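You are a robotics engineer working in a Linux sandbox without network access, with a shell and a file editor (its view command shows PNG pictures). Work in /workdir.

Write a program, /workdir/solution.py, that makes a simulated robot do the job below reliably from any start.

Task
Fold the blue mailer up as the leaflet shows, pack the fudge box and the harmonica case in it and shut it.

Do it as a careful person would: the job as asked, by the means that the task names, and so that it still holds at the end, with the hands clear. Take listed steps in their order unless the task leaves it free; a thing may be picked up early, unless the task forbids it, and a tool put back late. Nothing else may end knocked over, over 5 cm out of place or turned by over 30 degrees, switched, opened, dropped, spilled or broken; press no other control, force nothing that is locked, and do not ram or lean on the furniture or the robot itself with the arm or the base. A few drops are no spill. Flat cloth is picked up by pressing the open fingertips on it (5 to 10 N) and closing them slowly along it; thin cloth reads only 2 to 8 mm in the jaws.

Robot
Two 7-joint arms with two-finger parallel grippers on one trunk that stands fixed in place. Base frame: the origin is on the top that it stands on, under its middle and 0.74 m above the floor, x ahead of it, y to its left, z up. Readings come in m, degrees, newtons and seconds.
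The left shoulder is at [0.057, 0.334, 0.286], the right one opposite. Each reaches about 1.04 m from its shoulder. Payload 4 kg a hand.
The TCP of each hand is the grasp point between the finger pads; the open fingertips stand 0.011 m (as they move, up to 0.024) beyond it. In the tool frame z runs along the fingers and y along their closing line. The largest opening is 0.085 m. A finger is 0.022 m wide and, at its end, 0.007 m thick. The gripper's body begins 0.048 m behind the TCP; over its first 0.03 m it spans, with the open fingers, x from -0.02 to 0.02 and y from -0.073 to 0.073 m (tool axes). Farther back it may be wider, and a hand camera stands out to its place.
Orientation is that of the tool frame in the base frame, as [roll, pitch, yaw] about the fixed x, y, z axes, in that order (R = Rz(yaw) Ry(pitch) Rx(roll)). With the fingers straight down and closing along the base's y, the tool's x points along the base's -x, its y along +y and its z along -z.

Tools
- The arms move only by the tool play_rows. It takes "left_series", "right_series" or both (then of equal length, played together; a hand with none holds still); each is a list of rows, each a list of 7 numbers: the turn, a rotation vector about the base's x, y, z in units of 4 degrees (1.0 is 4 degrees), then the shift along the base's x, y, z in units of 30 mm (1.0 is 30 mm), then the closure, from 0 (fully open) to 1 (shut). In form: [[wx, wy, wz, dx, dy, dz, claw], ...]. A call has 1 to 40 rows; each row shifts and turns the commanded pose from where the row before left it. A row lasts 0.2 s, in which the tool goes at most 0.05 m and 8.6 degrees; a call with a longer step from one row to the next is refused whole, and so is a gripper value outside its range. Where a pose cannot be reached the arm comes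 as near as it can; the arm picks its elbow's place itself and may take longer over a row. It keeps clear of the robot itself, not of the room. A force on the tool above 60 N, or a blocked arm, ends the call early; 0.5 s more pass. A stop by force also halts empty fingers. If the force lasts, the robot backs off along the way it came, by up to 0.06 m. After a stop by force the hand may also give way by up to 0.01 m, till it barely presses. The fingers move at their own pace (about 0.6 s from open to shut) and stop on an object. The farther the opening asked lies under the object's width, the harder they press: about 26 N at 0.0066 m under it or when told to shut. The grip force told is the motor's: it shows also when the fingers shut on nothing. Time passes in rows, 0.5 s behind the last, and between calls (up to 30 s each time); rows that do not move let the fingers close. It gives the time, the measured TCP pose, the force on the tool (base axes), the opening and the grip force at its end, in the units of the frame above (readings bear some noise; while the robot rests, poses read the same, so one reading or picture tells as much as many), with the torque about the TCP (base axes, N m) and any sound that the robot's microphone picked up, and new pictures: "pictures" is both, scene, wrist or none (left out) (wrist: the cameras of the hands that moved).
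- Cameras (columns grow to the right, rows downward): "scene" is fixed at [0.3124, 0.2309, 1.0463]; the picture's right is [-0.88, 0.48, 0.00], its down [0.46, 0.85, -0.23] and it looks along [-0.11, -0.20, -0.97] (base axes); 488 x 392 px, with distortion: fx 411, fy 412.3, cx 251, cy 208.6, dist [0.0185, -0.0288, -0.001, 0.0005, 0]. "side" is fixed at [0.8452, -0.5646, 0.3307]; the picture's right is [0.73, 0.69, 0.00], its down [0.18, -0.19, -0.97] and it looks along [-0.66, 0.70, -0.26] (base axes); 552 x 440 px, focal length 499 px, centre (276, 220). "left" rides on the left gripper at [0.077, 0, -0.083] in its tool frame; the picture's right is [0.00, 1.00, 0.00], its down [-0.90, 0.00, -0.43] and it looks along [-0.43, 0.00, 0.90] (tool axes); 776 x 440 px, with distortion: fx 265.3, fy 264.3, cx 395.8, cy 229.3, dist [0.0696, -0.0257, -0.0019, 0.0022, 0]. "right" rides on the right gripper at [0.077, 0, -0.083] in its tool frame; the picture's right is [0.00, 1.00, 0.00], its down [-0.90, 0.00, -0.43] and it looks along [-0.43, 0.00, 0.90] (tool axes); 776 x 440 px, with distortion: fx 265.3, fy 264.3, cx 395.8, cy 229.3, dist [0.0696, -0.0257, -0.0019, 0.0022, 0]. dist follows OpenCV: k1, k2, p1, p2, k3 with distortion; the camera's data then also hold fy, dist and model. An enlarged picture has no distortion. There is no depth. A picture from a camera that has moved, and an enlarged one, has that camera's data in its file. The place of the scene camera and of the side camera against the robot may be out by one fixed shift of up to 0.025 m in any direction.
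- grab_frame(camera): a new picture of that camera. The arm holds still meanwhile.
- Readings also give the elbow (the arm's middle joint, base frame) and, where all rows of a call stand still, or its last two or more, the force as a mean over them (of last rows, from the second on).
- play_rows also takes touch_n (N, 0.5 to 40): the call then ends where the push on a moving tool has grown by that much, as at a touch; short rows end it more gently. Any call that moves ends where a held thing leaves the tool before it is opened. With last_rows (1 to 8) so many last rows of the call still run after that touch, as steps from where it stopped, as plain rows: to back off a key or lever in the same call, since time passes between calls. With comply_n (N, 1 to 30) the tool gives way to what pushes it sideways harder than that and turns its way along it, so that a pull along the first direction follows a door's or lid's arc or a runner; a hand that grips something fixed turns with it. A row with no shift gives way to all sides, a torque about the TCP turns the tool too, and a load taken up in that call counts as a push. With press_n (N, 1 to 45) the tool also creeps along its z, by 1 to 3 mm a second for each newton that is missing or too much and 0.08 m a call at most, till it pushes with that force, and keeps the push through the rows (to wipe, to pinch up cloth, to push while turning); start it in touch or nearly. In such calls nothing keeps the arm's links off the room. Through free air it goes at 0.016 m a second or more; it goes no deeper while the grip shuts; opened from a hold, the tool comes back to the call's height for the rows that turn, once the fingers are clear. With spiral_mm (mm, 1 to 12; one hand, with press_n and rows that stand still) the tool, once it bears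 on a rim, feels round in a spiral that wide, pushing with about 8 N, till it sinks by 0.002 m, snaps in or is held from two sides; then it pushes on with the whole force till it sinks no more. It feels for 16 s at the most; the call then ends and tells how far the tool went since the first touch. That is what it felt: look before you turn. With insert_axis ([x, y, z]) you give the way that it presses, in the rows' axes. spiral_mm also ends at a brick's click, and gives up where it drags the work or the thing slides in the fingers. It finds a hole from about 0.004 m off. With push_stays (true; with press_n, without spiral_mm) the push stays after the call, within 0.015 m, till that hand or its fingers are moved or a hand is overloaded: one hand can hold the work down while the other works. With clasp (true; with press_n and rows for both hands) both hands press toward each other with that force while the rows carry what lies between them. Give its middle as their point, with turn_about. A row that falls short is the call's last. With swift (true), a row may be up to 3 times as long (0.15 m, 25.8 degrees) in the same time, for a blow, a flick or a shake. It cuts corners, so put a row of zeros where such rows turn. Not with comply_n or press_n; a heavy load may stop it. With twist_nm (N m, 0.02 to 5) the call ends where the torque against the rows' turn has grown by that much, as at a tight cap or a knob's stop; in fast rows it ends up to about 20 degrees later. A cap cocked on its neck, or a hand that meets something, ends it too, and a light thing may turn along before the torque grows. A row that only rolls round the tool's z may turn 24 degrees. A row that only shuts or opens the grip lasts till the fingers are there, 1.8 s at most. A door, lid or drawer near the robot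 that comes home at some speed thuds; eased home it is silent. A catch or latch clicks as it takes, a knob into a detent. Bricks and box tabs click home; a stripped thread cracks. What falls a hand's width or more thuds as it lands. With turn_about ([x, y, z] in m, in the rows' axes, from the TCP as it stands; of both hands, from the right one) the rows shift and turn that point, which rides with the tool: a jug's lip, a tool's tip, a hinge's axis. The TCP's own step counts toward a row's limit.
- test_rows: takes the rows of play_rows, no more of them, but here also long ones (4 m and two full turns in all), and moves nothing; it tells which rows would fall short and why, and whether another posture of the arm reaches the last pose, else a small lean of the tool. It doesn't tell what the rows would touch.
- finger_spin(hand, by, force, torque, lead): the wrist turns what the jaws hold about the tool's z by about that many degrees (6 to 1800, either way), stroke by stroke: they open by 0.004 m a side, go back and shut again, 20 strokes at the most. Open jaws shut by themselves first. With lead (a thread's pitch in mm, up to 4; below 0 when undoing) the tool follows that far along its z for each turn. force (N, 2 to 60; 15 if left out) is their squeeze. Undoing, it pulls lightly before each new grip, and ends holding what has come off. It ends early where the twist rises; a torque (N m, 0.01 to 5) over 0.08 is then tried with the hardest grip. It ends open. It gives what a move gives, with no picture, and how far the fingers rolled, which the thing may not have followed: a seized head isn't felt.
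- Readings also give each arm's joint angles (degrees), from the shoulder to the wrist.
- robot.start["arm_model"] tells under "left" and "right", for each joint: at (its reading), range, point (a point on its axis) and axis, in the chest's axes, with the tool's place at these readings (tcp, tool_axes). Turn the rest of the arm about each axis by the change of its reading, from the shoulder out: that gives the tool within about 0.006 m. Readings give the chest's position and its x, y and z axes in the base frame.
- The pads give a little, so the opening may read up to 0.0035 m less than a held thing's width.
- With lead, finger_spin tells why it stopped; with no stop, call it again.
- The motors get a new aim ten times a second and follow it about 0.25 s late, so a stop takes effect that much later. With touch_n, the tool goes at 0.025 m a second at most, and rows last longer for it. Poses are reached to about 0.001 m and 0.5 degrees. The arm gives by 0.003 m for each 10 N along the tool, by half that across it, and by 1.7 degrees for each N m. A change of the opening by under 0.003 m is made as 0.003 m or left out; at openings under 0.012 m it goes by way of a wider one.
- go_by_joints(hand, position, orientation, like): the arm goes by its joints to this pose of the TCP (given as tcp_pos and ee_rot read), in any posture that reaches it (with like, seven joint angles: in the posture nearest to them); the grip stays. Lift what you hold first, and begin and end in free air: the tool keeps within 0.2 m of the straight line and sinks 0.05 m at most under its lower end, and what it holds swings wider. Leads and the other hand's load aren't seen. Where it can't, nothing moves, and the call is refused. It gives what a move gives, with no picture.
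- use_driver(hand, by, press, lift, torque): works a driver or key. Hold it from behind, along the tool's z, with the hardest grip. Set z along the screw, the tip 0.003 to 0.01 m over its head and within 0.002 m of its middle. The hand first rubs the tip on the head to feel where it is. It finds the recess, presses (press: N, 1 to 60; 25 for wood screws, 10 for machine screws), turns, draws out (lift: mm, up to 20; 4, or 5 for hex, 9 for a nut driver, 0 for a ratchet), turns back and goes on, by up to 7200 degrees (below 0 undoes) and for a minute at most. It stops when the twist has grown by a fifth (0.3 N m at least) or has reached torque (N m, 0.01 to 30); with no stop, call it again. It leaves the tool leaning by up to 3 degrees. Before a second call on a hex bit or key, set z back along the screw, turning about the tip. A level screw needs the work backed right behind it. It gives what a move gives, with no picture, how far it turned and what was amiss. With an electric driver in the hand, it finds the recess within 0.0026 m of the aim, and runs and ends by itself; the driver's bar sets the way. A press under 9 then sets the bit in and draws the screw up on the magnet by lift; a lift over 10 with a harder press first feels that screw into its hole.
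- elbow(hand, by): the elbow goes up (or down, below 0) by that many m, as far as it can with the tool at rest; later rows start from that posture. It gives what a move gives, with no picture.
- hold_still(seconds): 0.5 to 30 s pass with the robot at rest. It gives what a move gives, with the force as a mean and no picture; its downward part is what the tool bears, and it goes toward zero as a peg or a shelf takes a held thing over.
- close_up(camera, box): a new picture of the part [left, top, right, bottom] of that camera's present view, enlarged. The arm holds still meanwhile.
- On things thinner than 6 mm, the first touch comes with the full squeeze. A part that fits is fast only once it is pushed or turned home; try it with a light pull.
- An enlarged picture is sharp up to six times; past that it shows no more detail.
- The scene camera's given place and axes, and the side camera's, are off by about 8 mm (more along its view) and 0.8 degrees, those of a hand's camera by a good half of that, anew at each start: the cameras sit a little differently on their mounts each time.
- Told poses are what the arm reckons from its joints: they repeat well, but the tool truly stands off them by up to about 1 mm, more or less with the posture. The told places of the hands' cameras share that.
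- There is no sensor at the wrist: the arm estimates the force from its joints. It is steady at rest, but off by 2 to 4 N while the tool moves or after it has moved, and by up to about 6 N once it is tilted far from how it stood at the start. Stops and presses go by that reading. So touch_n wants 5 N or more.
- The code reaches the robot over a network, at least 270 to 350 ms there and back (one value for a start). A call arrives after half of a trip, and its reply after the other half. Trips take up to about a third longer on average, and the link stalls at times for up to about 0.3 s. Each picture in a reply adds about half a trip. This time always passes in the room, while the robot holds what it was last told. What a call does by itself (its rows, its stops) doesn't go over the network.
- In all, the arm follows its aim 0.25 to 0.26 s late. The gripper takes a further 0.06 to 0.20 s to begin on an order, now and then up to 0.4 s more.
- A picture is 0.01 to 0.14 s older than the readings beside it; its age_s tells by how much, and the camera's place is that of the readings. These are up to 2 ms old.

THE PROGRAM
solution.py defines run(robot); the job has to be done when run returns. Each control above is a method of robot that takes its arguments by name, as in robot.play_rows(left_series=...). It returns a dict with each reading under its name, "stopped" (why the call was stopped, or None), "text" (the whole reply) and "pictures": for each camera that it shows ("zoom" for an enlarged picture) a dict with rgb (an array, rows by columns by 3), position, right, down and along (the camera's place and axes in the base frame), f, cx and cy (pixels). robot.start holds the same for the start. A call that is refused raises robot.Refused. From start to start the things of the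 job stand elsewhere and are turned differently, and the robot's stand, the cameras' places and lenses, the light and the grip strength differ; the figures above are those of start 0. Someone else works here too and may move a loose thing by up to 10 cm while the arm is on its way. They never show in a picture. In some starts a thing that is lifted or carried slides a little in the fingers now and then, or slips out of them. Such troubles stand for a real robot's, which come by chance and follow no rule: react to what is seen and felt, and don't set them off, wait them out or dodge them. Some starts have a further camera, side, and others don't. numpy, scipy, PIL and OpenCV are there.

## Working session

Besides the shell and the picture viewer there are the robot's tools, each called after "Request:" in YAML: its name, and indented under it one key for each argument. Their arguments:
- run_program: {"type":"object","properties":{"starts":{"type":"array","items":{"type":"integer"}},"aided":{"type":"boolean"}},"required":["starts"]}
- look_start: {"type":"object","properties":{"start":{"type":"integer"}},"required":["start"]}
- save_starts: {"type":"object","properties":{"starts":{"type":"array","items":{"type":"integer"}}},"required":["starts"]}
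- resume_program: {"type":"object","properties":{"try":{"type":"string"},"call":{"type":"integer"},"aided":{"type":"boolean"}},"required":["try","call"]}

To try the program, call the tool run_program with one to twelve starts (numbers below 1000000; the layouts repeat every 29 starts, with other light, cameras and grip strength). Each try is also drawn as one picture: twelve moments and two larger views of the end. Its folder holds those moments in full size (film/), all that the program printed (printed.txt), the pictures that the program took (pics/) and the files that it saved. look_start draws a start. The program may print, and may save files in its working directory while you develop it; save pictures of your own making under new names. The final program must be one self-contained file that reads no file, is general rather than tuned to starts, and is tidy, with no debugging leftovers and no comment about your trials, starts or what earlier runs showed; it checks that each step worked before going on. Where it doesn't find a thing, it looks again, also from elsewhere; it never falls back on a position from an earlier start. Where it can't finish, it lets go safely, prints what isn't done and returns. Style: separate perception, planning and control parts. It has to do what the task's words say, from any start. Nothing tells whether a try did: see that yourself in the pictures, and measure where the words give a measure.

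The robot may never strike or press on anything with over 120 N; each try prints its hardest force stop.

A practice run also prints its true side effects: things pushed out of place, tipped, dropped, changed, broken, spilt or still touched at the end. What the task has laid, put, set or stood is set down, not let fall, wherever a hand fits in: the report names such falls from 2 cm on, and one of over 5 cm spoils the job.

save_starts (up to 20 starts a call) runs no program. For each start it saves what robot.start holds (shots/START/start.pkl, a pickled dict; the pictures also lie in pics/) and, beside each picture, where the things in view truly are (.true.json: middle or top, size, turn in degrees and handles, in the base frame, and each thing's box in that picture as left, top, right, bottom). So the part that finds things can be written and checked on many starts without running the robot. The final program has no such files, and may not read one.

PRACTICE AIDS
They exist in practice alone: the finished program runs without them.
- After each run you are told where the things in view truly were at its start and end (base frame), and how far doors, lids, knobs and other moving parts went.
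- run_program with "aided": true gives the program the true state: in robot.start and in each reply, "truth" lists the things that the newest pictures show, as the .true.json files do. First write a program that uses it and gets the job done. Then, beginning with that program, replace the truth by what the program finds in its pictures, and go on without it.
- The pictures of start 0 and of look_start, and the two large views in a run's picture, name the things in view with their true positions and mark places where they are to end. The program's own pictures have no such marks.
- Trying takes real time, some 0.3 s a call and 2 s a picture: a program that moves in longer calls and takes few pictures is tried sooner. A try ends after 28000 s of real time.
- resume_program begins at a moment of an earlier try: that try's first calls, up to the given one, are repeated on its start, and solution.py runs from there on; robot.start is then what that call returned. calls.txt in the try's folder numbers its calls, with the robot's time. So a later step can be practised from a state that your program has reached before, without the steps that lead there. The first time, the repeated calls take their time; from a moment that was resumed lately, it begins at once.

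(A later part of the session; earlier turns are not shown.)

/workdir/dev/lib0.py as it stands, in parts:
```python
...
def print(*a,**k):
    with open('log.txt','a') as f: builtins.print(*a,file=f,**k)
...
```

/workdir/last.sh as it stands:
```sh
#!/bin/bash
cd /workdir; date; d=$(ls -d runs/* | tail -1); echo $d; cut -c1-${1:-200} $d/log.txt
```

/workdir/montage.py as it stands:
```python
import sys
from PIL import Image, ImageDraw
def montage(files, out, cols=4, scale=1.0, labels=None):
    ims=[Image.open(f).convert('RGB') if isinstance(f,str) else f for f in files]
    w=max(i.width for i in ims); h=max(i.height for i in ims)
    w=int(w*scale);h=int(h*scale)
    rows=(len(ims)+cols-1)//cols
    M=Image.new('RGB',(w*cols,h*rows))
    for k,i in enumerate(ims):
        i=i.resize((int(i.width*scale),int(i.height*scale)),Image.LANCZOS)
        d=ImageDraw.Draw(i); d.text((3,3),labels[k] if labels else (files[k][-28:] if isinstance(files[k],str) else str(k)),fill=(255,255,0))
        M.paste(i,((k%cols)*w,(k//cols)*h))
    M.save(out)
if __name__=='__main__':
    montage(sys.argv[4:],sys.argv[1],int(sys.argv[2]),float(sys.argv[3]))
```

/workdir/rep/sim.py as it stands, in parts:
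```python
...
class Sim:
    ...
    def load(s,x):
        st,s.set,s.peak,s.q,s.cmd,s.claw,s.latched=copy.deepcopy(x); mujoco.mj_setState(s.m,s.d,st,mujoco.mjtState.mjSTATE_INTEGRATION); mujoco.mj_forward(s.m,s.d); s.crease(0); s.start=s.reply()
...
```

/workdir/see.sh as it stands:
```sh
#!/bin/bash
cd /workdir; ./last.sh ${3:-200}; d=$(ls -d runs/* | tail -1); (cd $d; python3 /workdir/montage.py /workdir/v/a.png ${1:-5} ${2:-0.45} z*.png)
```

Request:
resume_program:
  try: "033_start12"
  call: 59
  aided: true

```text
start 12: the program ran to its end; ended at 198 s after 28 calls; force stops 0; side effects: gift box is still touched; gift box left side is still touched; picture: runs/034_start12/film.png
truly, at the start (base frame, m): blue mailer middle [0.217, -0.021, 0.002], turned 88.0 degrees; fudge box middle [0.185, -0.355, 0.011], turned 39.0 degrees; blue mailer inside top [0.213, -0.021, 0.003], turned 88.0 degrees; harmonica case middle [0.286, 0.326, 0.011], turned 147.0 degrees; blue mailer left front ear middle [0.299, -0.132, 0.002], turned to -0.0 degrees (shut 90.0, open 0.0); blue mailer right front ear middle [0.305, 0.085, 0.002], turned to -0.0 degrees (shut 90.0, open 0.0); blue mailer left inner wall middle [0.212, -0.213, 0.002], turned to 0.0 degrees (shut 90.0, open 0.0); blue mailer left wall top middle [0.213, -0.178, 0.002], turned to 0.0 degrees (shut 90.0, open 0.0); blue mailer right inner wall middle [0.223, 0.171, 0.002], turned to 0.0 degrees (shut 90.0, open 0.0); blue mailer right wall top middle [0.222, 0.136, 0.002], turned to 0.0 degrees (shut 90.0, open 0.0); blue mailer right outer wall middle [0.221, 0.1, 0.002], turned to -0.0 degrees (shut 90.0, open 0.0); blue mailer front wall middle [0.303, -0.024, 0.002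], turned to 0.0 degrees (shut 90.0, open 0.0); blue mailer left outer wall middle [0.214, -0.142, 0.002], turned to -0.0 degrees (shut 90.0, open 0.0); blue mailer right back ear middle [0.135, 0.09, 0.002], turned to 0.0 degrees (shut 90.0, open 0.0); blue mailer left back ear middle [0.129, -0.127, 0.002], turned to 0.0 degrees (shut 90.0, open 0.0)
truly, at the end (base frame, m): blue mailer middle [0.274, 0.01, 0.002], turned 90.0 degrees; fudge box middle [0.185, -0.355, 0.011], turned 39.0 degrees; blue mailer inside top [0.27, 0.01, 0.003], turned 90.0 degrees; harmonica case middle [0.286, 0.326, 0.011], turned 147.0 degrees; blue mailer left outer wall middle [0.274, -0.111, 0.001], turned to -0.0 degrees (shut 90.0, open 0.0); blue mailer left back ear middle [0.212, -0.099, 0.032], turned to -1.2 degrees (shut 90.0, open 0.0); blue mailer right inner wall middle [0.273, 0.115, 0.077], turned to 71.8 degrees (shut 90.0, open 0.0); blue mailer left wall top middle [0.274, -0.147, 0.002], turned to 1.0 degrees (shut 90.0, open 0.0); blue mailer left front ear middle [0.337, -0.099, 0.031], turned to -5.1 degrees (shut 90.0, open 0.0); blue mailer right lid wing middle [0.191, 0.11, 0.116], turned to 0.1 degrees (shut 90.0, open 0.0); blue mailer right wall top middle [0.273, 0.14, 0.056], turned to 21.4 degrees (shut 90.0, open 0.0); blue mailer left inner wall middle [0.274, -0.182, 0.002], turned to 0.5 degrees (shut 90.0, open 0.0); blue mailer right front ear middle [0.311, 0.097, 0.037], turned to 85.5 degrees (shut 90.0, open 0.0); blue mailer back wall middle [0.212, 0.009, 0.033], turned to 76.6 degrees (shut 90.0, open 0.0); blue mailer right back ear middle [0.235, 0.096, 0.037], turned to 86.8 degrees (shut 90.0, open 0.0); blue mailer right outer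 wall middle [0.273, 0.118, 0.027], turned to 51.3 degrees (shut 90.0, open 0.0)
truly, parts that move: blue mailer left front ear turns from 90 (shut) to 0 (open) degrees: -0 at the start, -5.1 to -0 on the way, -5.1 at the end; blue mailer right front ear turns from 90 (shut) to 0 (open) degrees: -0 at the start, -5.1 to 149.8 on the way, 85.5 at the end; blue mailer left inner wall turns from 90 (shut) to 0 (open) degrees: 0 at the start, 0 to 0.5 on the way, 0.5 at the end; blue mailer left wall top turns from 90 (shut) to 0 (open) degrees: 0 at the start, 0 to 1 on the way, 1 at the end; blue mailer right inner wall turns from 90 (shut) to 0 (open) degrees: 0 at the start, 0 to 126.2 on the way, 71.8 at the end; blue mailer right wall top turns from 90 (shut) to 0 (open) degrees: 0 at the start, -3 to 45.1 on the way, 21.4 at the end; blue mailer right outer wall turns from 90 (shut) to 0 (open) degrees: -0 at the start, -0.1 to 90.4 on the way, 51.3 at the end; blue mailer front wall turns from 90 (shut) to 0 (open) degrees: 0 at the start, 0 to 82.4 on the way, 76.9 at the end
```

```bash
cd /workdir && ./see.sh 5 0.5
```

```text
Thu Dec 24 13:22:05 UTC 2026
runs/034_start12
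start t=153 M=273,10,2/90/0 BW=75 LFE=-5 RBE=89 RFE=68 l[2,-1,-1] r[-8,-2,54]
eased t=155 M=273,10,2/90/0  l[2,-1,-1] r[-3,-3,34]
== done ease calls 5
50 t=162 M=273,10,2/90/0 RIW=40 RWT=7 l[2,13,10] r[-3,-3,34]
90 t=164 M=273,10,2/90/0 RIW=83 l[-3,10,47] r[-3,-3,34]
pinched t=168 M=273,10,2/90/0 RIW=79 ROW=4 l[1,-1,1] r[-3,-3,34]
raised t=174 M=273,10,2/90/0 RFE=89 RIW=4 ROW=89 RWT=-3 l[2,0,4] r[-5,-1,35]
free t=178 M=273,10,2/90/0 FW=76 RFE=86 RIW=33 RWT=1 l[2,0,-1] r[-4,-2,35]
swept t=182 M=273,10,2/90/0 RFE=89 RIW=71 RWT=8 l[1,0,1] r[-4,-1,35]
caught t=184 M=273,10,2/90/0 RIW=110 RWT=11 l[2,-2,2] r[-4,-2,35]
up t=187 M=273,10,2/90/0 RIW=118 RWT=8 l[0,1,0] r[-4,-1,35]
down t=189 M=273,10,2/90/0 RIW=126 RWT=25 l[1,2,10] r[-4,-1,35]
shut t=193 M=274,10,2/90/0 RIW=123 RWT=45 l[0,-6,7] r[-4,-1,35]
free t=197 M=274,10,2/90/0 BW=77 RBE=87 RFE=86 RIW=72 ROW=51 RWT=21 l[0,-1,-2] r[-4,-1,35]
== done wall1 calls 28
```

View /workdir/v/a.png

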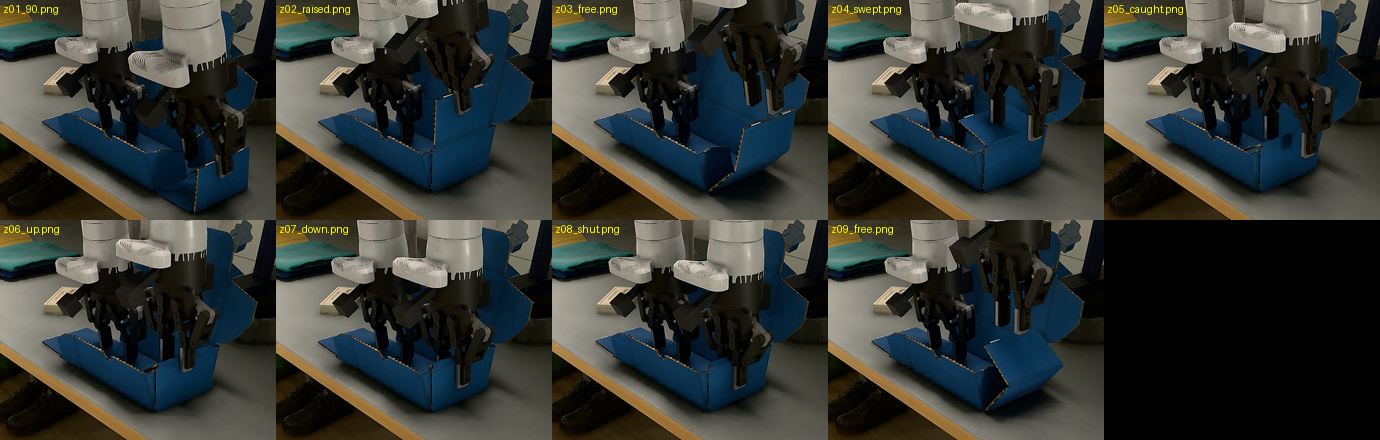

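```bash
cd /workdir; ls; cat real.sh see.sh; cat src/a_head.py src/c_control.py src/d_frame.py
```

```text
__pycache__
dev
join.py
last.sh
mk.sh
montage.py
pics
real.sh
rep
runs
see.sh
shots
solution.py
src
start0
v
#!/bin/bash
# real.sh stepsfile fn1,fn2 : builds solution.py
cd /workdir; cat src/[a-e]*.py > solution.py
if [ -n "$3" ]; then python3 - $3 $4 >> solution.py <<'G'
import sys
t=[float(l.split()[1]) for l in open(f'runs/{sys.argv[1]}/calls.txt') if l.split()[0]==sys.argv[2]][0]
A={}
for l in open(f'runs/{sys.argv[1]}/aims.txt'): A.update({k:v for k,v in eval(l).items() if abs(k-t)<0.1})
print('AIMS=',A)
G
fi
cat dev/devlib.py $1 >> solution.py
cat >> solution.py <<F


def run(robot):
    b=Dev(robot); b.heard(robot.grab_frame(camera='scene')); b.show('start')
    try:
        for f in "$2".split(','): globals()[f](b); log('== done',f,'calls',b.n)
    except Trouble as e: log('TROUBLE',e)
F
python3 -m py_compile solution.py && date
#!/bin/bash
cd /workdir; ./last.sh ${3:-200}; d=$(ls -d runs/* | tail -1); (cd $d; python3 /workdir/montage.py /workdir/v/a.png ${1:-5} ${2:-0.45} z*.png)
import numpy as np
import cv2
from scipy.spatial.transform import Rotation

MM = 0.001
HANDS = ("left", "right")


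class Trouble(Exception):
    """The job cannot go on."""


def vec(*values):
    return np.array(values, float)


def unit(v):
    v = np.asarray(v, float)
    return v / np.linalg.norm(v)


def sin(degrees):
    return np.sin(np.radians(degrees))


def cos(degrees):
    return np.cos(np.radians(degrees))


def turn(axis, degrees):
    return Rotation.from_rotvec(unit(axis) * np.radians(degrees)).as_matrix()


# ---------------------------------------------------------------- control
MAX_OPENING = 0.085
SHOULDER = {"left": vec(0.057, 0.334, 0.286), "right": vec(0.057, -0.334, 0.286)}


def tip_reach(opening):
    """How far the fingertips stand beyond the TCP at this opening."""
    return -0.033 + np.sqrt(0.0575 ** 2 - (opening / 2 - 0.0055) ** 2)


class Pose:
    """A waypoint of one hand: TCP, tool axes, opening, speed (m/s) to it and a pause (s) at it."""

    def __init__(self, p, axes, opening, speed=0.2, pause=0.0):
        self.p, self.axes, self.opening, self.speed, self.pause = np.asarray(p, float), axes, opening, speed, pause

    def shifted(self, by, **changes):
        fields = dict(p=self.p + by, axes=self.axes, opening=self.opening, speed=self.speed, pause=0.0)
        return Pose(**{**fields, **changes})

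    def lowest(self):
        """Height of the lowest corner of the fingertips."""
        x, y, z = self.axes[2]
        return self.p[2] + z * tip_reach(self.opening) - abs(x) * 0.011 - abs(y) * (self.opening / 2 + 0.007)

    def at_height(self, z, **changes):
        return self.shifted(vec(0, 0, z - self.lowest()), **changes)


def bearing(v):
    return np.degrees(np.arctan2(v[1], v[0]))


def wrap(degrees):
    return (degrees + 180) % 360 - 180


def wrist_roll(hand, pose):
    """Where the hand's camera points, seen from the shoulder; the last joint ends near 180 degrees."""
    return wrap(bearing(pose.axes[:, 0]) - bearing(pose.p - 0.3 * pose.axes[:, 2] - SHOULDER[hand]))


def heading(hand, pose):
    """The camera's bearing, counted on so that it never leads across the last joint's stop."""
    return bearing(pose.p - 0.3 * pose.axes[:, 2] - SHOULDER[hand]) + wrist_roll(hand, pose)


class Hands:
    """Plays waypoints on both arms and keeps track of what they were last told."""

    def __init__(self, robot):
        self.robot, self.reply, self.aim = robot, robot.start, {}
        for hand in HANDS:
            self.aim[hand] = self.measured(hand)
            if self.aim[hand].opening < 0.004:
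                self.aim[hand].opening = 0.0

    def measured(self, hand):
        axes = Rotation.from_euler("xyz", self.reply[hand + "_ee_rot"], degrees=True).as_matrix()
        return Pose(self.reply[hand + "_tcp_pos"], axes, float(np.clip(self.reply[hand + "_opening"], 0, MAX_OPENING)))

    def force(self, hand):
        return np.array(self.reply[hand + "_ft_force"], float)

    def resync(self, hand):
        now = self.measured(hand)
        self.aim[hand] = Pose(now.p, now.axes, self.aim[hand].opening)

    @staticmethod
    def rows(hand, start, path):
        rows = []
        for goal in path:
            shift = goal.p - start.p
            spin = np.degrees(Rotation.from_matrix(goal.axes @ start.axes.T).as_rotvec())
            if abs(spin[2]) > 60 and abs(heading(hand, goal) - heading(hand, start) - spin[2]) > 180:
                spin -= 360 * unit(spin)
            count = max(np.linalg.norm(shift) / min(0.2 * goal.speed, 0.049), np.linalg.norm(spin) / 8.4,
                        abs(goal.opening - start.opening) / min(0.2 * goal.speed, 0.03))
            count = max(1, int(np.ceil(count - 1e-6)))
            for k in range(1, count + 1):
                opening = start.opening + (goal.opening - start.opening) * k / count
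                rows.append([*(spin / count / 4), *(shift / count / 0.03), float(np.clip(1 - opening / MAX_OPENING, 0, 1))])
            rows += [[0.0] * 6 + rows[-1][6:]] * int(round(goal.pause / 0.2))
            start = goal
        return rows

    def move(self, left=None, right=None, **options):
        """Both hands always get rows, so that a hand which presses keeps its push."""
        series = {}
        for hand, path in (("left", left), ("right", right)):
            path = path or [self.aim[hand].shifted(0)]
            series[hand] = self.rows(hand, self.aim[hand], path)
            self.aim[hand] = path[-1].shifted(0)
        length = max(len(rows) for rows in series.values())
        for rows in series.values():
            rows += [[0.0] * 6 + rows[-1][6:]] * (length - len(rows))
        for first in range(0, length, 40):
            part = {hand + "_series": [[float(x) for x in row] for row in rows[first:first + 40]] for hand, rows in series.items()}
            self.reply = self.robot.play_rows(**part, **options)
            self.heard(self.reply)
            if self.reply["stopped"] or "out of reach" in self.reply["text"]:
                for hand in HANDS:
                    self.resync(hand)
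                return False
        return True

    def heard(self, reply):
        pass

    def go_by_joints(self, hand, goal, like):
        angles = Rotation.from_matrix(goal.axes).as_euler("xyz", degrees=True)
        self.reply = self.robot.go_by_joints(hand=hand, position=goal.p.tolist(), orientation=angles.tolist(), like=list(like))
        self.aim[hand] = Pose(goal.p, goal.axes, self.aim[hand].opening)
        self.resync("left" if hand == "right" else "right")


# ---------------------------------------------------------------- planning
FRONT, BACK, OUT, IN = vec(0, -1, 0), vec(0, 1, 0), vec(1, 0, 0), vec(-1, 0, 0)


class Side:
    """Waypoints in the mailer's frame (mm: x outward on this side, y toward the lid, z up) for this side's hand."""

    def __init__(self, place, sign):
        self.origin = vec(place[0], place[1], 0)
        self.axes = turn((0, 0, 1), place[2]) @ np.diag([sign, 1.0, 1.0])
        self.hand = "left" if sign > 0 else "right"

    def point(self, p):
        return self.origin + self.axes @ np.asarray(p, float) * MM

    def at(self, p, camera=FRONT, forward=0.0, outward=0.0, opening=0.0, finger=None, speed=200, pause=0.0):
        """The tool leans by the given angles; its tips' middle, or the pad edge of the finger on side `finger`, is at p."""
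        lean = turn(OUT, forward) @ turn(BACK, outward)
        z, x = self.axes @ lean @ vec(0, 0, -1), self.axes @ lean @ unit(camera)
        axes = np.column_stack([x, np.cross(z, x), z])
        offset = vec(0, 0, tip_reach(opening * MM))
        if finger is not None:
            offset[1] = np.sign(axes[:, 1] @ self.axes @ finger) * opening * MM / 2
        return Pose(self.point(p) - axes @ offset, axes, opening * MM, speed * MM, pause)
```

```bash
cd /workdir; cat dev/devlib.py dev/s2.py; cat runs/034_start12/calls.txt | tail -40; cat runs/034_start12/log.txt | tail -60
```

```text
# ---- development harness
import builtins
AIMS=globals().get('AIMS')
from PIL import Image
np.set_printoptions(precision=4, suppress=True, linewidth=200)
def log(*a):
    with open('log.txt','a') as f: builtins.print(*a,file=f)
class Dev(Hands):
    def __init__(s,robot):
        Hands.__init__(s,robot); s.truth={}; s.seen=[]; s.n=0; s.sim=type(robot).__name__=='Sim'; s.shots=[]; s.heard(robot.start); s.prev={}
    def heard(s,r):
        s.n+=1; t=r.get('truth')
        if not s.sim and 'time' in r:
            if s.n==1 and r['time']>1 and AIMS:
                k=min(AIMS,key=lambda x:abs(x-r['time']))
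                if abs(k-r['time'])<0.1: s.aim={h:Pose(np.array(a[0]),np.array(a[1]),a[2]) for h,a in AIMS[k].items()}; log('aims restored')
            with open('aims.txt','a') as f: builtins.print({r['time']:{h:(a.p.tolist(),a.axes.tolist(),float(a.opening)) for h,a in s.aim.items()}},file=f)
        if t:
            t=t['things'] if isinstance(t,dict) else t
            for x in t: s.truth[x['name'].replace('blue mailer ','')]=x
            s.seen=[x['name'].replace('blue mailer ','') for x in t]
        ex=[l for l in r.get('text','').split('\n') if l and not l.startswith(('time:','left_','right_','chest ','left joints','right joints','stopped in','stops so far'))]
        if ex and s.n>1 and 'left_tcp_pos' in r: log('   TXT',' / '.join(ex)[:300])
        if r.get('stopped'):
            log('   STOP',r['stopped'][:90])
            if 'force' in r['stopped'] and not P.get('go_on'): s.reply=r; P['go_on']=1; s.show('stopped',(30,30,.45),all=True); raise Trouble('force stop')
    def place(s):
        m=s.truth['blue mailer']; return (m['centre'][0],m['centre'][1],m['yaw'])
    def sides(s,place=None): place=place or s.place(); return Side(place,1),Side(place,-1)
    def do(s,side,path,other=None,**kw):
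        o='left' if side.hand=='right' else 'right'; return s.move(**{side.hand:path,o:other},**kw)
    def show(s,tag='',view=None,all=False):
        if not s.sim:
            if view: s.snap(tag,half=(view[2] if isinstance(view,tuple) and len(view)>2 else 0.36)*0.45)
            else: s.heard(s.robot.grab_frame(camera='side'))
        m=s.truth['blue mailer']; ab=lambda n:''.join(w[0] for w in n.split()).upper() if ' ' in n else n
        A={ab(n):s.truth[n]['now'] for n in sorted(s.seen) if 'now' in s.truth[n]}
        ch={k:v for k,v in A.items() if abs(v-s.prev.get(k,0))>1.4 or (all and abs(v)>1.4)}; s.prev.update(ch)
        F=' '.join(h[0]+str(np.round(s.force(h)).astype(int).tolist()).replace(' ','') for h in HANDS)
        log(f"{tag} t={s.reply['time']:.0f} M={','.join(str(round(x*1000)) for x in m['centre'])}/{m['yaw']:.0f}/{m.get('tilt')} "+' '.join(f'{k}={v:.0f}' for k,v in ch.items()),F)
        if s.sim:
            r=s.robot
            log('      ',' '.join(f'{k}={v:.0f}' for k,v in r.touch.items()),'| !',' '.join(f'{k}={v:.0f}' for k,v in r.warn.items()),'|',' '.join(f'{n}:{a:.0f}..{c:.0f}' for n,a,c in zip(r.names,r.lo,r.hi) if n in P.get('span',()) and c-a>4)); r.reset_log()
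            for v in ([view] if isinstance(view,tuple) else view or []): s.shots.append((tag,r.draw(*v)))
    def snap(s,tag,cam='side',half=0.17,at=(0,0,70)):
        if not hasattr(s,'cams'): s.cams={}
        if cam not in s.cams: s.cams[cam]=s.robot.grab_frame(camera=cam)['pictures'][cam]
        p=s.cams[cam]; d=Side(s.place(),1).point(at)-p['position']; z=d@p['along']; u=p['cx']+p['f']*(d@p['right'])/z; v=p['cy']+p['f']*(d@p['down'])/z; h=p['f']*half/z
        H,W=p['rgb'].shape[:2]; box=[int(max(0,u-h)),int(max(0,v-h*0.8)),int(min(W,u+h)),int(min(H,v+h*0.8))]
        r=s.robot.close_up(camera=cam,box=box); s.heard(r); s.shots.append(0); Image.fromarray(r['pictures']['zoom']['rgb']).save(f'z{len(s.shots):02d}_{tag}.png'.replace(' ','_'))
    def joints(s):
        log('   q',[np.round(s.reply[h+'_joint angles']).astype(int).tolist() for h in HANDS])
P=globals().get('P',{})
def park(b):
    """Both hands to a known posture."""
    L,R=Side((0.24,0,90),1),Side((0.24,0,90),-1)
    for S in (L,R):
        q=b.reply[S.hand+'_joint angles']; goal=S.at((200,-90,200),camera=IN,opening=85)
        if abs(q[2])>100 or abs(q[0])>90: b.go_by_joints(S.hand,goal,[20,15,-10,110,5,55,20])
    b.move(left=[L.at((170,-80,190),camera=FRONT,opening=85)],right=[R.at((170,-80,190),camera=FRONT,opening=85)]); b.joints()


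def press(S, p, force=28, high=0.12, **kw):
    """Come down on the card at p and bear on it."""
    top = S.at((p[0], p[1], 3), **kw)
    return [top.at_height(high), top.at_height(0.012), top.at_height(0.002 - force / 3200, speed=0.04, pause=0.2)]
def rise(b, S, by=0.1): return [b.aim[S.hand].shifted(vec(0, 0, by), speed=0.2)]
def compass(a): return vec(cos(a), sin(a), 0)
STD = P.get('std', (0.27, 0.01, 90))
HOLD = dict(camera=FRONT, forward=6, opening=60)
def front_push(L, a, r=50, z=0, **kw):
    return L.at((30, -54 - r * cos(a) - 8, r * sin(a) + 1 + z), camera=FRONT, forward=20, opening=0, **kw)
def pinch(S, z, opening, t=0, a=0, r=108, **kw):
    return S.at((45, 54 - r * cos(a) - z * sin(t), r * sin(a) + z * cos(t) + 1.5), camera=OUT, forward=t, opening=opening, **kw)

def front(b):
    L, R = b.sides()
    def edge(a, r, z=0, **kw):
        return L.at((40, -54 - r * cos(a), r * sin(a) + z), camera=OUT, forward=6, opening=55, finger=FRONT, **kw)
    push = lambda *a, **k: front_push(L, *a, **k)
    b.move(left=[L.at((200, -130, 150), camera=compass(-45), opening=55)], right=press(R, (0, 38), camera=BACK, forward=-12, opening=85, force=32))
    b.move(left=[edge(0, 72, 60), edge(0, 72, 12)])
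    b.do(L, [edge(0, 72, -2.5, speed=30), edge(0, 57, -2.5, speed=20)] + [edge(a, 57, z, speed=40) for a, z in ((5, -2.5), (15, -2), (30, -2), (50, -2))]); b.show('45')
    b.do(L, [edge(35, 62), edge(25, 80), edge(25, 80, 50), push(20, 85, 50), push(9, 80), push(9, 68)])
    b.do(L, [push(a, r, speed=50) for a, r in ((20, 58), (35, 54), (50, 52), (70, 50), (90, 50), (105, 50), (120, 50), (130, 50))])
    b.do(L, [push(a, 52, speed=80) for a in (100, 75, 50)] + [push(50, 52, 70)]); b.show('free')

def swing(b):
    L, R = b.sides()
    b.move(left=[pinch(L, 100, 45, 25), pinch(L, 38, 45, 25, speed=80), pinch(L, 38, 20, 25, speed=60), pinch(L, 38, 0, 25, speed=50, pause=0.6), pinch(L, 38, 0, 8)]); b.show('pinch')
    G, H = Side(STD, 1), Side(STD, -1)
    hold = dict(camera=BACK, forward=-10, opening=0)
    b.move(right=rise(b, R, 0.03))
    b.move(left=[pinch(G, 38, 0, 8, speed=60)], right=[H.at((65, 108, 40), **hold)])
    b.move(right=press(H, (65, 108), force=30, high=0.03, **hold))
    b.move(left=[pinch(G, 38, 0, t, a, speed=80) for a, t in ((10, 5), (20, 0), (30, 0), (45, 0), (60, 0), (75, 0), (86, 0))] + [pinch(G, 38, 0, 0, P.get('sa', 99), speed=40, pause=3.6)]); b.show('swing', (70, 15, .5))
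    b.move(left=[pinch(G, 38, 0, 0, a, speed=80) for a in (85, 70, 55)])
    b.move(right=[H.at((65, 108, 30), **hold), H.at((85, 108, 150), camera=BACK, forward=0), H.at((200, 0, 180), camera=IN, forward=15)])
    out = Side((0.35, STD[1], 90), 1)
    b.move(left=[pinch(out, 38, 0, 0, a, speed=100) for a in (55, 40, 25, 12)] + [pinch(G, 38, 0, 0, 8, speed=80), pinch(G, 38, 0, 10, speed=50)]); b.show('down')
    b.move(right=press(H, (202, 15), force=35, camera=FRONT, forward=15, opening=0))
    b.move(left=[pinch(G, 38, 0, 30), pinch(G, 38, 50, 40, speed=60), pinch(G, 100, 50, 40)]); b.show('let go')

def back(b):
    L, R = b.sides()
    def at(a, z=0, r=204, **kw):
        p = (50, 66 + 226 * cos(a), 226 * sin(a) - 22 + z) if a <= 90 else (50, 66 + r * cos(a), r * sin(a) + z)
        return L.at(p, camera=compass(-45), opening=0, **kw)
    b.move(left=[L.at((60, -40, 230), camera=compass(-45), forward=10), at(50, 70), at(35, 85), at(35)]); b.show('behind', (90, 5, .6))
    b.move(left=[at(a, speed=80) for a in (45, 60, 75, 90)]); b.show('90')
    way = ((105, 204), (120, 200), (134, 190), (138, 140))
    b.move(left=[at(a, r=r, speed=80) for a, r in way]); b.show('135')
    b.move(left=[at(P.get('ba', 141), r=95, speed=60, pause=3.6)]); b.show('over', (90, 5, .6))
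    b.move(left=[at(a, r=r, speed=100) for a, r in way[::-1]] + [at(90), at(70), at(70, 70)]); b.show('free', (90, 5, .6))

def front2(b):
    L, R = b.sides(); push = lambda *a, **k: front_push(L, *a, **k)
    b.move(left=[L.at((80, -100, 270), camera=FRONT, forward=15), L.at((120, -140, 150), camera=FRONT, forward=20)], right=rise(b, R, 0.12))
    b.move(right=[R.at((140, -10, 130), **HOLD), R.at((95, 0, 100), **HOLD), R.at((95, 0, 30), **HOLD)] + press(R, (95, 24), force=35, high=0.02, **HOLD))
    b.do(L, [push(20, 85, 50), push(9, 80), push(9, 68)] + [push(a, r, speed=60) for a, r in ((20, 58), (35, 54), (50, 52), (70, 50), (90, 50), (105, 50), (120, 50), (130, 50))] + [push(P.get('fa', 148), 50, speed=30, pause=3.6)]); b.show('over')
    b.do(L, [push(a, 52, speed=80) for a in (120, 100, 80, 65)] + [push(65, 52, 70)]); b.show('free')

def back_ear(b, S):
    at = lambda p, lean, **kw: S.at(p, camera=compass(-45), forward=0.75 * lean, outward=0.6 * lean, **kw)
    def back(f, lean, z, d=39, **kw): return at((85 + d * cos(f) + 11 * sin(f), 59 - d * sin(f) + 11 * cos(f), z), lean, **kw)
    b.do(S, [at((150, -20, 110), 25), at((165, 40, 60), 38), at((158, 100, 28), 42), at((118, 100, 28), 42, speed=60)]); b.show('behind')
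    b.do(S, [back(f, le, z, speed=60) for f, le, z in ((0, 42, 28), (20, 40, 28), (45, 35, 28), (70, 30, 31), (95, 22, 31), (115, 20, 28), (130, 18, 17))] + [back(P.get('ea', 148), 15, 10, speed=40, pause=3)]); b.show('over', (40, 40, .4))
    b.do(S, [back(f, le, z, speed=80) for f, le, z in ((130, 18, 16), (115, 20, 28), (95, 22, 32), (70, 25, 32))] + [at((130, 10, 35), 25), at((140, 0, 100), 15)]); b.show('free')
def front_ear(b, S):
    def front(f, z=9, d=39, **kw):
        return S.at((85 + d * cos(f) + 11 * sin(f), -56 + d * sin(f) - 11 * cos(f), z), camera=compass(90 + max(f, 10)), forward=(24 if f < 90 else 16) * cos(f), outward=18 * sin(max(f, 0)), **kw)
    b.do(S, [S.at((140, -90, 90), camera=IN, forward=20), front(-30, 80), front(-30)] + [front(f, speed=60) for f in (0, 20, 45)]); b.show('45', (70, 20, .4)); b.joints()
    b.do(S, [front(f, speed=60) for f in (70, 95, 120, 135)] + [front(P.get('ea', 148), speed=40, pause=3)]); b.show('over', (40, 40, .4))
    b.do(S, [front(f, speed=80) for f in (135, 120, 95, 65)] + [front(65, 110)]); b.show('free', (40, 40, .4))
def ears(b, S): front_ear(b, S); back_ear(b, S)
def fe1(b): front_ear(b, b.sides()[0])
def be1(b): back_ear(b, b.sides()[0])

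def wall(b, S):
    def at(X, z, opening=55, finger=OUT, forward=10, outward=0, **kw):
        return S.at((X, -3, z), camera=FRONT, forward=forward, outward=outward, opening=opening, finger=finger, **kw)
    def edge(a, r, dz=0, **kw): return at(158 + r * cos(a), r * sin(a) + dz, forward=12, outward=5, **kw)
    def held(o, opening=0, **kw): return at(88.2 + 71.5 * cos(o), 44 + 64 * sin(o), opening, None, **kw)
    low = lambda r, z, **kw: edge(0, r, **kw).at_height(z * MM)
    b.do(S, [at(200, 120), edge(0, 75, 60), low(75, 8), low(75, -2.5, speed=30), low(58, -2.5, speed=20)])
    b.do(S, [edge(a, 58, dz, speed=40) for a, dz in ((5, 0), (15, 0), (30, 0), (50, 0))]); b.show('50')
    b.do(S, [at(182, 46, speed=40), at(162, 44, speed=40)]); b.show('90', (0, 10, .45))
    b.do(S, [at(162, 44, 14, speed=40), held(0, speed=40, pause=0.8)]); b.show('pinched')
    b.do(S, [held(o, speed=60) for o in (15, 30, 45, 60, 75)] + [held(89, speed=40, pause=2)]); b.show('raised', (0, 10, .45))
    b.do(S, [held(70, speed=80), held(55, speed=80), held(55, 30, pause=0.4), at(140, 130, 30, None, speed=80)]); b.show('free', (0, 10, .45))
    inner = lambda X, z, opening=65, forward=0, **kw: at(X, z, opening, finger=IN, forward=forward, **{'speed': 60, **kw})
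    b.do(S, [inner(180, 135, 30, 12, speed=200), inner(180, 92, 30, 12, speed=200), inner(140, 95, 40, 8), inner(105, 102, 55, 5), inner(80, 97), inner(62, 82)]); b.show('swept', (0, 10, .45))
    b.do(S, [inner(59, 70), inner(58, 56)]); b.show('caught', (0, 10, .45))
    b.do(S, [inner(58, 52, 32, speed=30)]); b.show('up', (0, 10, .45))
    b.do(S, [inner(58, 38, 32, speed=40), inner(60, 25, 30, speed=40)]); b.show('down', (0, 10, .45))
    b.do(S, [at(85, 22, opening=0, finger=None, speed=15, forward=0, pause=1.0)]); b.show('shut', (0, 10, .45))
    b.do(S, [at(85, 22, opening=30, finger=None, forward=0, pause=0.6), at(85, 110, opening=30, finger=None, forward=0, speed=80)]); b.show('free', (30, 30, .45))
def wall1(b): wall(b, b.sides()[0])
def wall2(b): wall(b, b.sides()[1])
def ears1(b): ears(b, b.sides()[0])
def ears2(b):
    L, R = b.sides()
    b.move(left=[L.at((95, 0, 100), **HOLD), L.at((95, 0, 30), **HOLD)] + press(L, (95, 24), force=35, high=0.02, **HOLD))
    b.move(right=[R.at((95, 20, 20), **HOLD), R.at((95, 0, 30), **HOLD), R.at((95, 0, 100), **HOLD)]); b.show('swapped')
    ears(b, R)
def swap3(b):
    L, R = b.sides(); g = lambda z, w, **k: R.at((85, 0, z), camera=FRONT, forward=0, opening=w, **k)
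    b.move(right=[g(100, 30), g(30, 30, speed=80), g(30, 0, speed=50, pause=0.8)])
    b.move(left=[L.at((95, 20, 20), **HOLD), L.at((95, 0, 30), **HOLD), L.at((95, 0, 100), **HOLD)], right=[g(25, 0, speed=30)]); b.show('swapped')
def rehold(b):
    L, R = b.sides(); b.aim['left'].opening = 0
    b.move(right=[R.at((84, 22, 20), camera=FRONT, forward=6, opening=85)] + press(R, (95, 24), force=35, high=0.02, **HOLD))

def ease(b):
    b.aim['left'].opening = 0; b.aim['right'].opening = 0.06
    b.move(right=[b.aim['right'].shifted(vec(0, 0, 0.008))]); b.show('eased'); b.aim['right'].p[2] -= 0.018
48 123.4 s grab_frame
49 123.9 s close_up
50 130.5 s play_rows
51 130.8 s close_up
52 134.8 s play_rows
53 135.1 s close_up
54 141.7 s play_rows
55 142.0 s grab_frame
56 149.1 s play_rows
57 149.4 s close_up
58 152.4 s play_rows
59 152.6 s grab_frame
60 153.1 s grab_frame
61 153.5 s grab_frame
62 155.1 s play_rows
63 155.4 s grab_frame
64 159.8 s play_rows
65 162.1 s play_rows
66 162.4 s grab_frame
67 164.3 s play_rows
68 164.6 s grab_frame
69 165.1 s close_up
70 168.5 s play_rows
71 168.8 s grab_frame
72 174.3 s play_rows
73 174.6 s close_up
74 178.1 s play_rows
75 178.3 s close_up
76 182.2 s play_rows
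77 182.5 s close_up
78 184.3 s play_rows
79 184.6 s close_up
80 186.9 s play_rows
81 187.2 s close_up
82 189.0 s play_rows
83 189.3 s close_up
84 193.3 s play_rows
85 193.6 s close_up
86 197.3 s play_rows
87 197.6 s close_up
start t=153 M=273,10,2/90/0 BW=75 LFE=-5 RBE=89 RFE=68 l[2,-1,-1] r[-8,-2,54]
eased t=155 M=273,10,2/90/0  l[2,-1,-1] r[-3,-3,34]
== done ease calls 5
50 t=162 M=273,10,2/90/0 RIW=40 RWT=7 l[2,13,10] r[-3,-3,34]
90 t=164 M=273,10,2/90/0 RIW=83 l[-3,10,47] r[-3,-3,34]
pinched t=168 M=273,10,2/90/0 RIW=79 ROW=4 l[1,-1,1] r[-3,-3,34]
raised t=174 M=273,10,2/90/0 RFE=89 RIW=4 ROW=89 RWT=-3 l[2,0,4] r[-5,-1,35]
free t=178 M=273,10,2/90/0 FW=76 RFE=86 RIW=33 RWT=1 l[2,0,-1] r[-4,-2,35]
swept t=182 M=273,10,2/90/0 RFE=89 RIW=71 RWT=8 l[1,0,1] r[-4,-1,35]
caught t=184 M=273,10,2/90/0 RIW=110 RWT=11 l[2,-2,2] r[-4,-2,35]
up t=187 M=273,10,2/90/0 RIW=118 RWT=8 l[0,1,0] r[-4,-1,35]
down t=189 M=273,10,2/90/0 RIW=126 RWT=25 l[1,2,10] r[-4,-1,35]
shut t=193 M=274,10,2/90/0 RIW=123 RWT=45 l[0,-6,7] r[-4,-1,35]
free t=197 M=274,10,2/90/0 BW=77 RBE=87 RFE=86 RIW=72 ROW=51 RWT=21 l[0,-1,-2] r[-4,-1,35]
== done wall1 calls 28
```

```bash
cd /workdir; ls runs/034_start12; python3 - <<'E'
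import json
t=json.load(open('shots/12/pics/000_scene.true.json'))
t=t['things'] if isinstance(t,dict) else t
for x in t: print(x)
E
cat runs/034_start12/printed.txt | head -30
```

```text
aims.txt
calls.txt
film
film.png
log.txt
pics
printed.txt
solution.py
z01_90.png
z02_raised.png
z03_free.png
z04_swept.png
z05_caught.png
z06_up.png
z07_down.png
z08_shut.png
z09_free.png
{'name': 'blue mailer', 'centre': [0.217, -0.021, 0.002], 'size': [0.176, 0.108, 0.003], 'yaw': 88.0, 'tilt': 0, 'foot_top_z': [0.0, 0.003], 'box': [221, 153, 294, 216]}
{'name': 'fudge box', 'centre': [0.185, -0.355, 0.011], 'size': [0.115, 0.05, 0.021], 'yaw': 39.0, 'tilt': 0, 'foot_top_z': [0.0, 0.021], 'box': [124, 219, 171, 251]}
{'name': 'blue mailer inside', 'top': [0.213, -0.021, 0.003], 'size': [0.132, 0.081], 'yaw': 88.0}
{'name': 'harmonica case', 'centre': [0.286, 0.326, 0.011], 'size': [0.11, 0.036, 0.021], 'yaw': 147.0, 'tilt': 0, 'foot_top_z': [0.0, 0.021], 'box': [368, 123, 383, 163]}
{'name': 'blue mailer left front ear', 'centre': [0.299, -0.132, 0.002], 'handles': [[0.295, -0.15, 0.002]], 'moves': 'turns', 'axis': [-1.0, 0.03, 0.0], 'pivot': [0.302, -0.108, 0.002], 'now': -0.0, 'shut_open': [90.0, 0.0], 'box': [226, 217, 251, 239]}
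{'name': 'blue mailer right front ear', 'centre': [0.305, 0.085, 0.002], 'handles': [[0.302, 0.103, 0.002]], 'moves': 'turns', 'axis': [1.0, -0.03, 0.0], 'pivot': [0.307, 0.061, 0.002], 'now': -0.0, 'shut_open': [90.0, 0.0], 'box': [294, 180, 317, 206]}
{'name': 'blue mailer left inner wall', 'centre': [0.212, -0.213, 0.002], 'handles': [[0.211, -0.237, 0.002]], 'moves': 'turns', 'axis': [-1.0, 0.03, 0.0], 'pivot': [0.213, -0.181, 0.002], 'now': 0.0, 'shut_open': [90.0, 0.0], 'box': [179, 196, 216, 238]}
{'name': 'blue mailer left wall top', 'centre': [0.213, -0.178, 0.002], 'moves': 'turns', 'axis': [-1.0, 0.03, 0.0], 'pivot': [0.213, -0.174, 0.002], 'now': 0.0, 'shut_open': [90.0, 0.0], 'box': [199, 195, 218, 227]}
{'name': 'blue mailer right inner wall', 'centre': [0.223, 0.171, 0.002], 'handles': [[0.223, 0.195, 0.002]], 'moves': 'turns', 'axis': [1.0, -0.03, 0.0], 'pivot': [0.222, 0.139, 0.002], 'now': 0.0, 'shut_open': [90.0, 0.0], 'box': [298, 132, 335, 173]}
{'name': 'blue mailer right wall top', 'centre': [0.222, 0.136, 0.002], 'moves': 'turns', 'axis': [1.0, -0.03, 0.0], 'pivot': [0.222, 0.132, 0.002], 'now': 0.0, 'shut_open': [90.0, 0.0], 'box': [296, 142, 316, 174]}
{'name': 'blue mailer right outer wall', 'centre': [0.221, 0.1, 0.002], 'moves': 'turns', 'axis': [1.0, -0.03, 0.0], 'pivot': [0.22, 0.067, 0.002], 'now': -0.0, 'shut_open': [90.0, 0.0], 'box': [276, 142, 314, 186]}
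{'name': 'blue mailer front wall', 'centre': [0.303, -0.024, 0.002], 'moves': 'turns', 'axis': [-0.03, -1.0, 0.0], 'pivot': [0.271, -0.023, 0.002], 'now': 0.0, 'shut_open': [90.0, 0.0], 'box': [240, 186, 305, 236]}
{'name': 'blue mailer left outer wall', 'centre': [0.214, -0.142, 0.002], 'moves': 'turns', 'axis': [-1.0, 0.03, 0.0], 'pivot': [0.215, -0.109, 0.002], 'now': -0.0, 'shut_open': [90.0, 0.0], 'box': [200, 183, 239, 228]}
{'name': 'blue mailer right back ear', 'centre': [0.135, 0.09, 0.002], 'handles': [[0.14, 0.108, 0.002]], 'moves': 'turns', 'axis': [1.0, -0.03, 0.0], 'pivot': [0.132, 0.066, 0.002], 'now': 0.0, 'shut_open': [90.0, 0.0], 'box': [264, 131, 289, 152]}
{'name': 'blue mailer left back ear', 'centre': [0.129, -0.127, 0.002], 'handles': [[0.132, -0.146, 0.002]], 'moves': 'turns', 'axis': [-1.0, 0.03, 0.0], 'pivot': [0.128, -0.103, 0.002], 'now': 0.0, 'shut_open': [90.0, 0.0], 'box': [199, 162, 221, 189]}
```

```bash
cd /workdir; cd runs/034_start12; python3 /workdir/montage.py /workdir/v/a.png 3 0.8 z*down.png z*shut.png z*free.png z*caught.png; ls -la z*
```

```text
-rw-r--r-- 1 agent agent 316309 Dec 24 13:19 z01_90.png
-rw-r--r-- 1 agent agent 304078 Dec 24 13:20 z02_raised.png
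-rw-r--r-- 1 agent agent 307862 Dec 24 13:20 z03_free.png
-rw-r--r-- 1 agent agent 311443 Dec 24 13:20 z04_swept.png
-rw-r--r-- 1 agent agent 310794 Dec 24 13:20 z05_caught.png
-rw-r--r-- 1 agent agent 308607 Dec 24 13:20 z06_up.png
-rw-r--r-- 1 agent agent 309060 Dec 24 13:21 z07_down.png
-rw-r--r-- 1 agent agent 310989 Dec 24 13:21 z08_shut.png
-rw-r--r-- 1 agent agent 306305 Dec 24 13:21 z09_free.png
```

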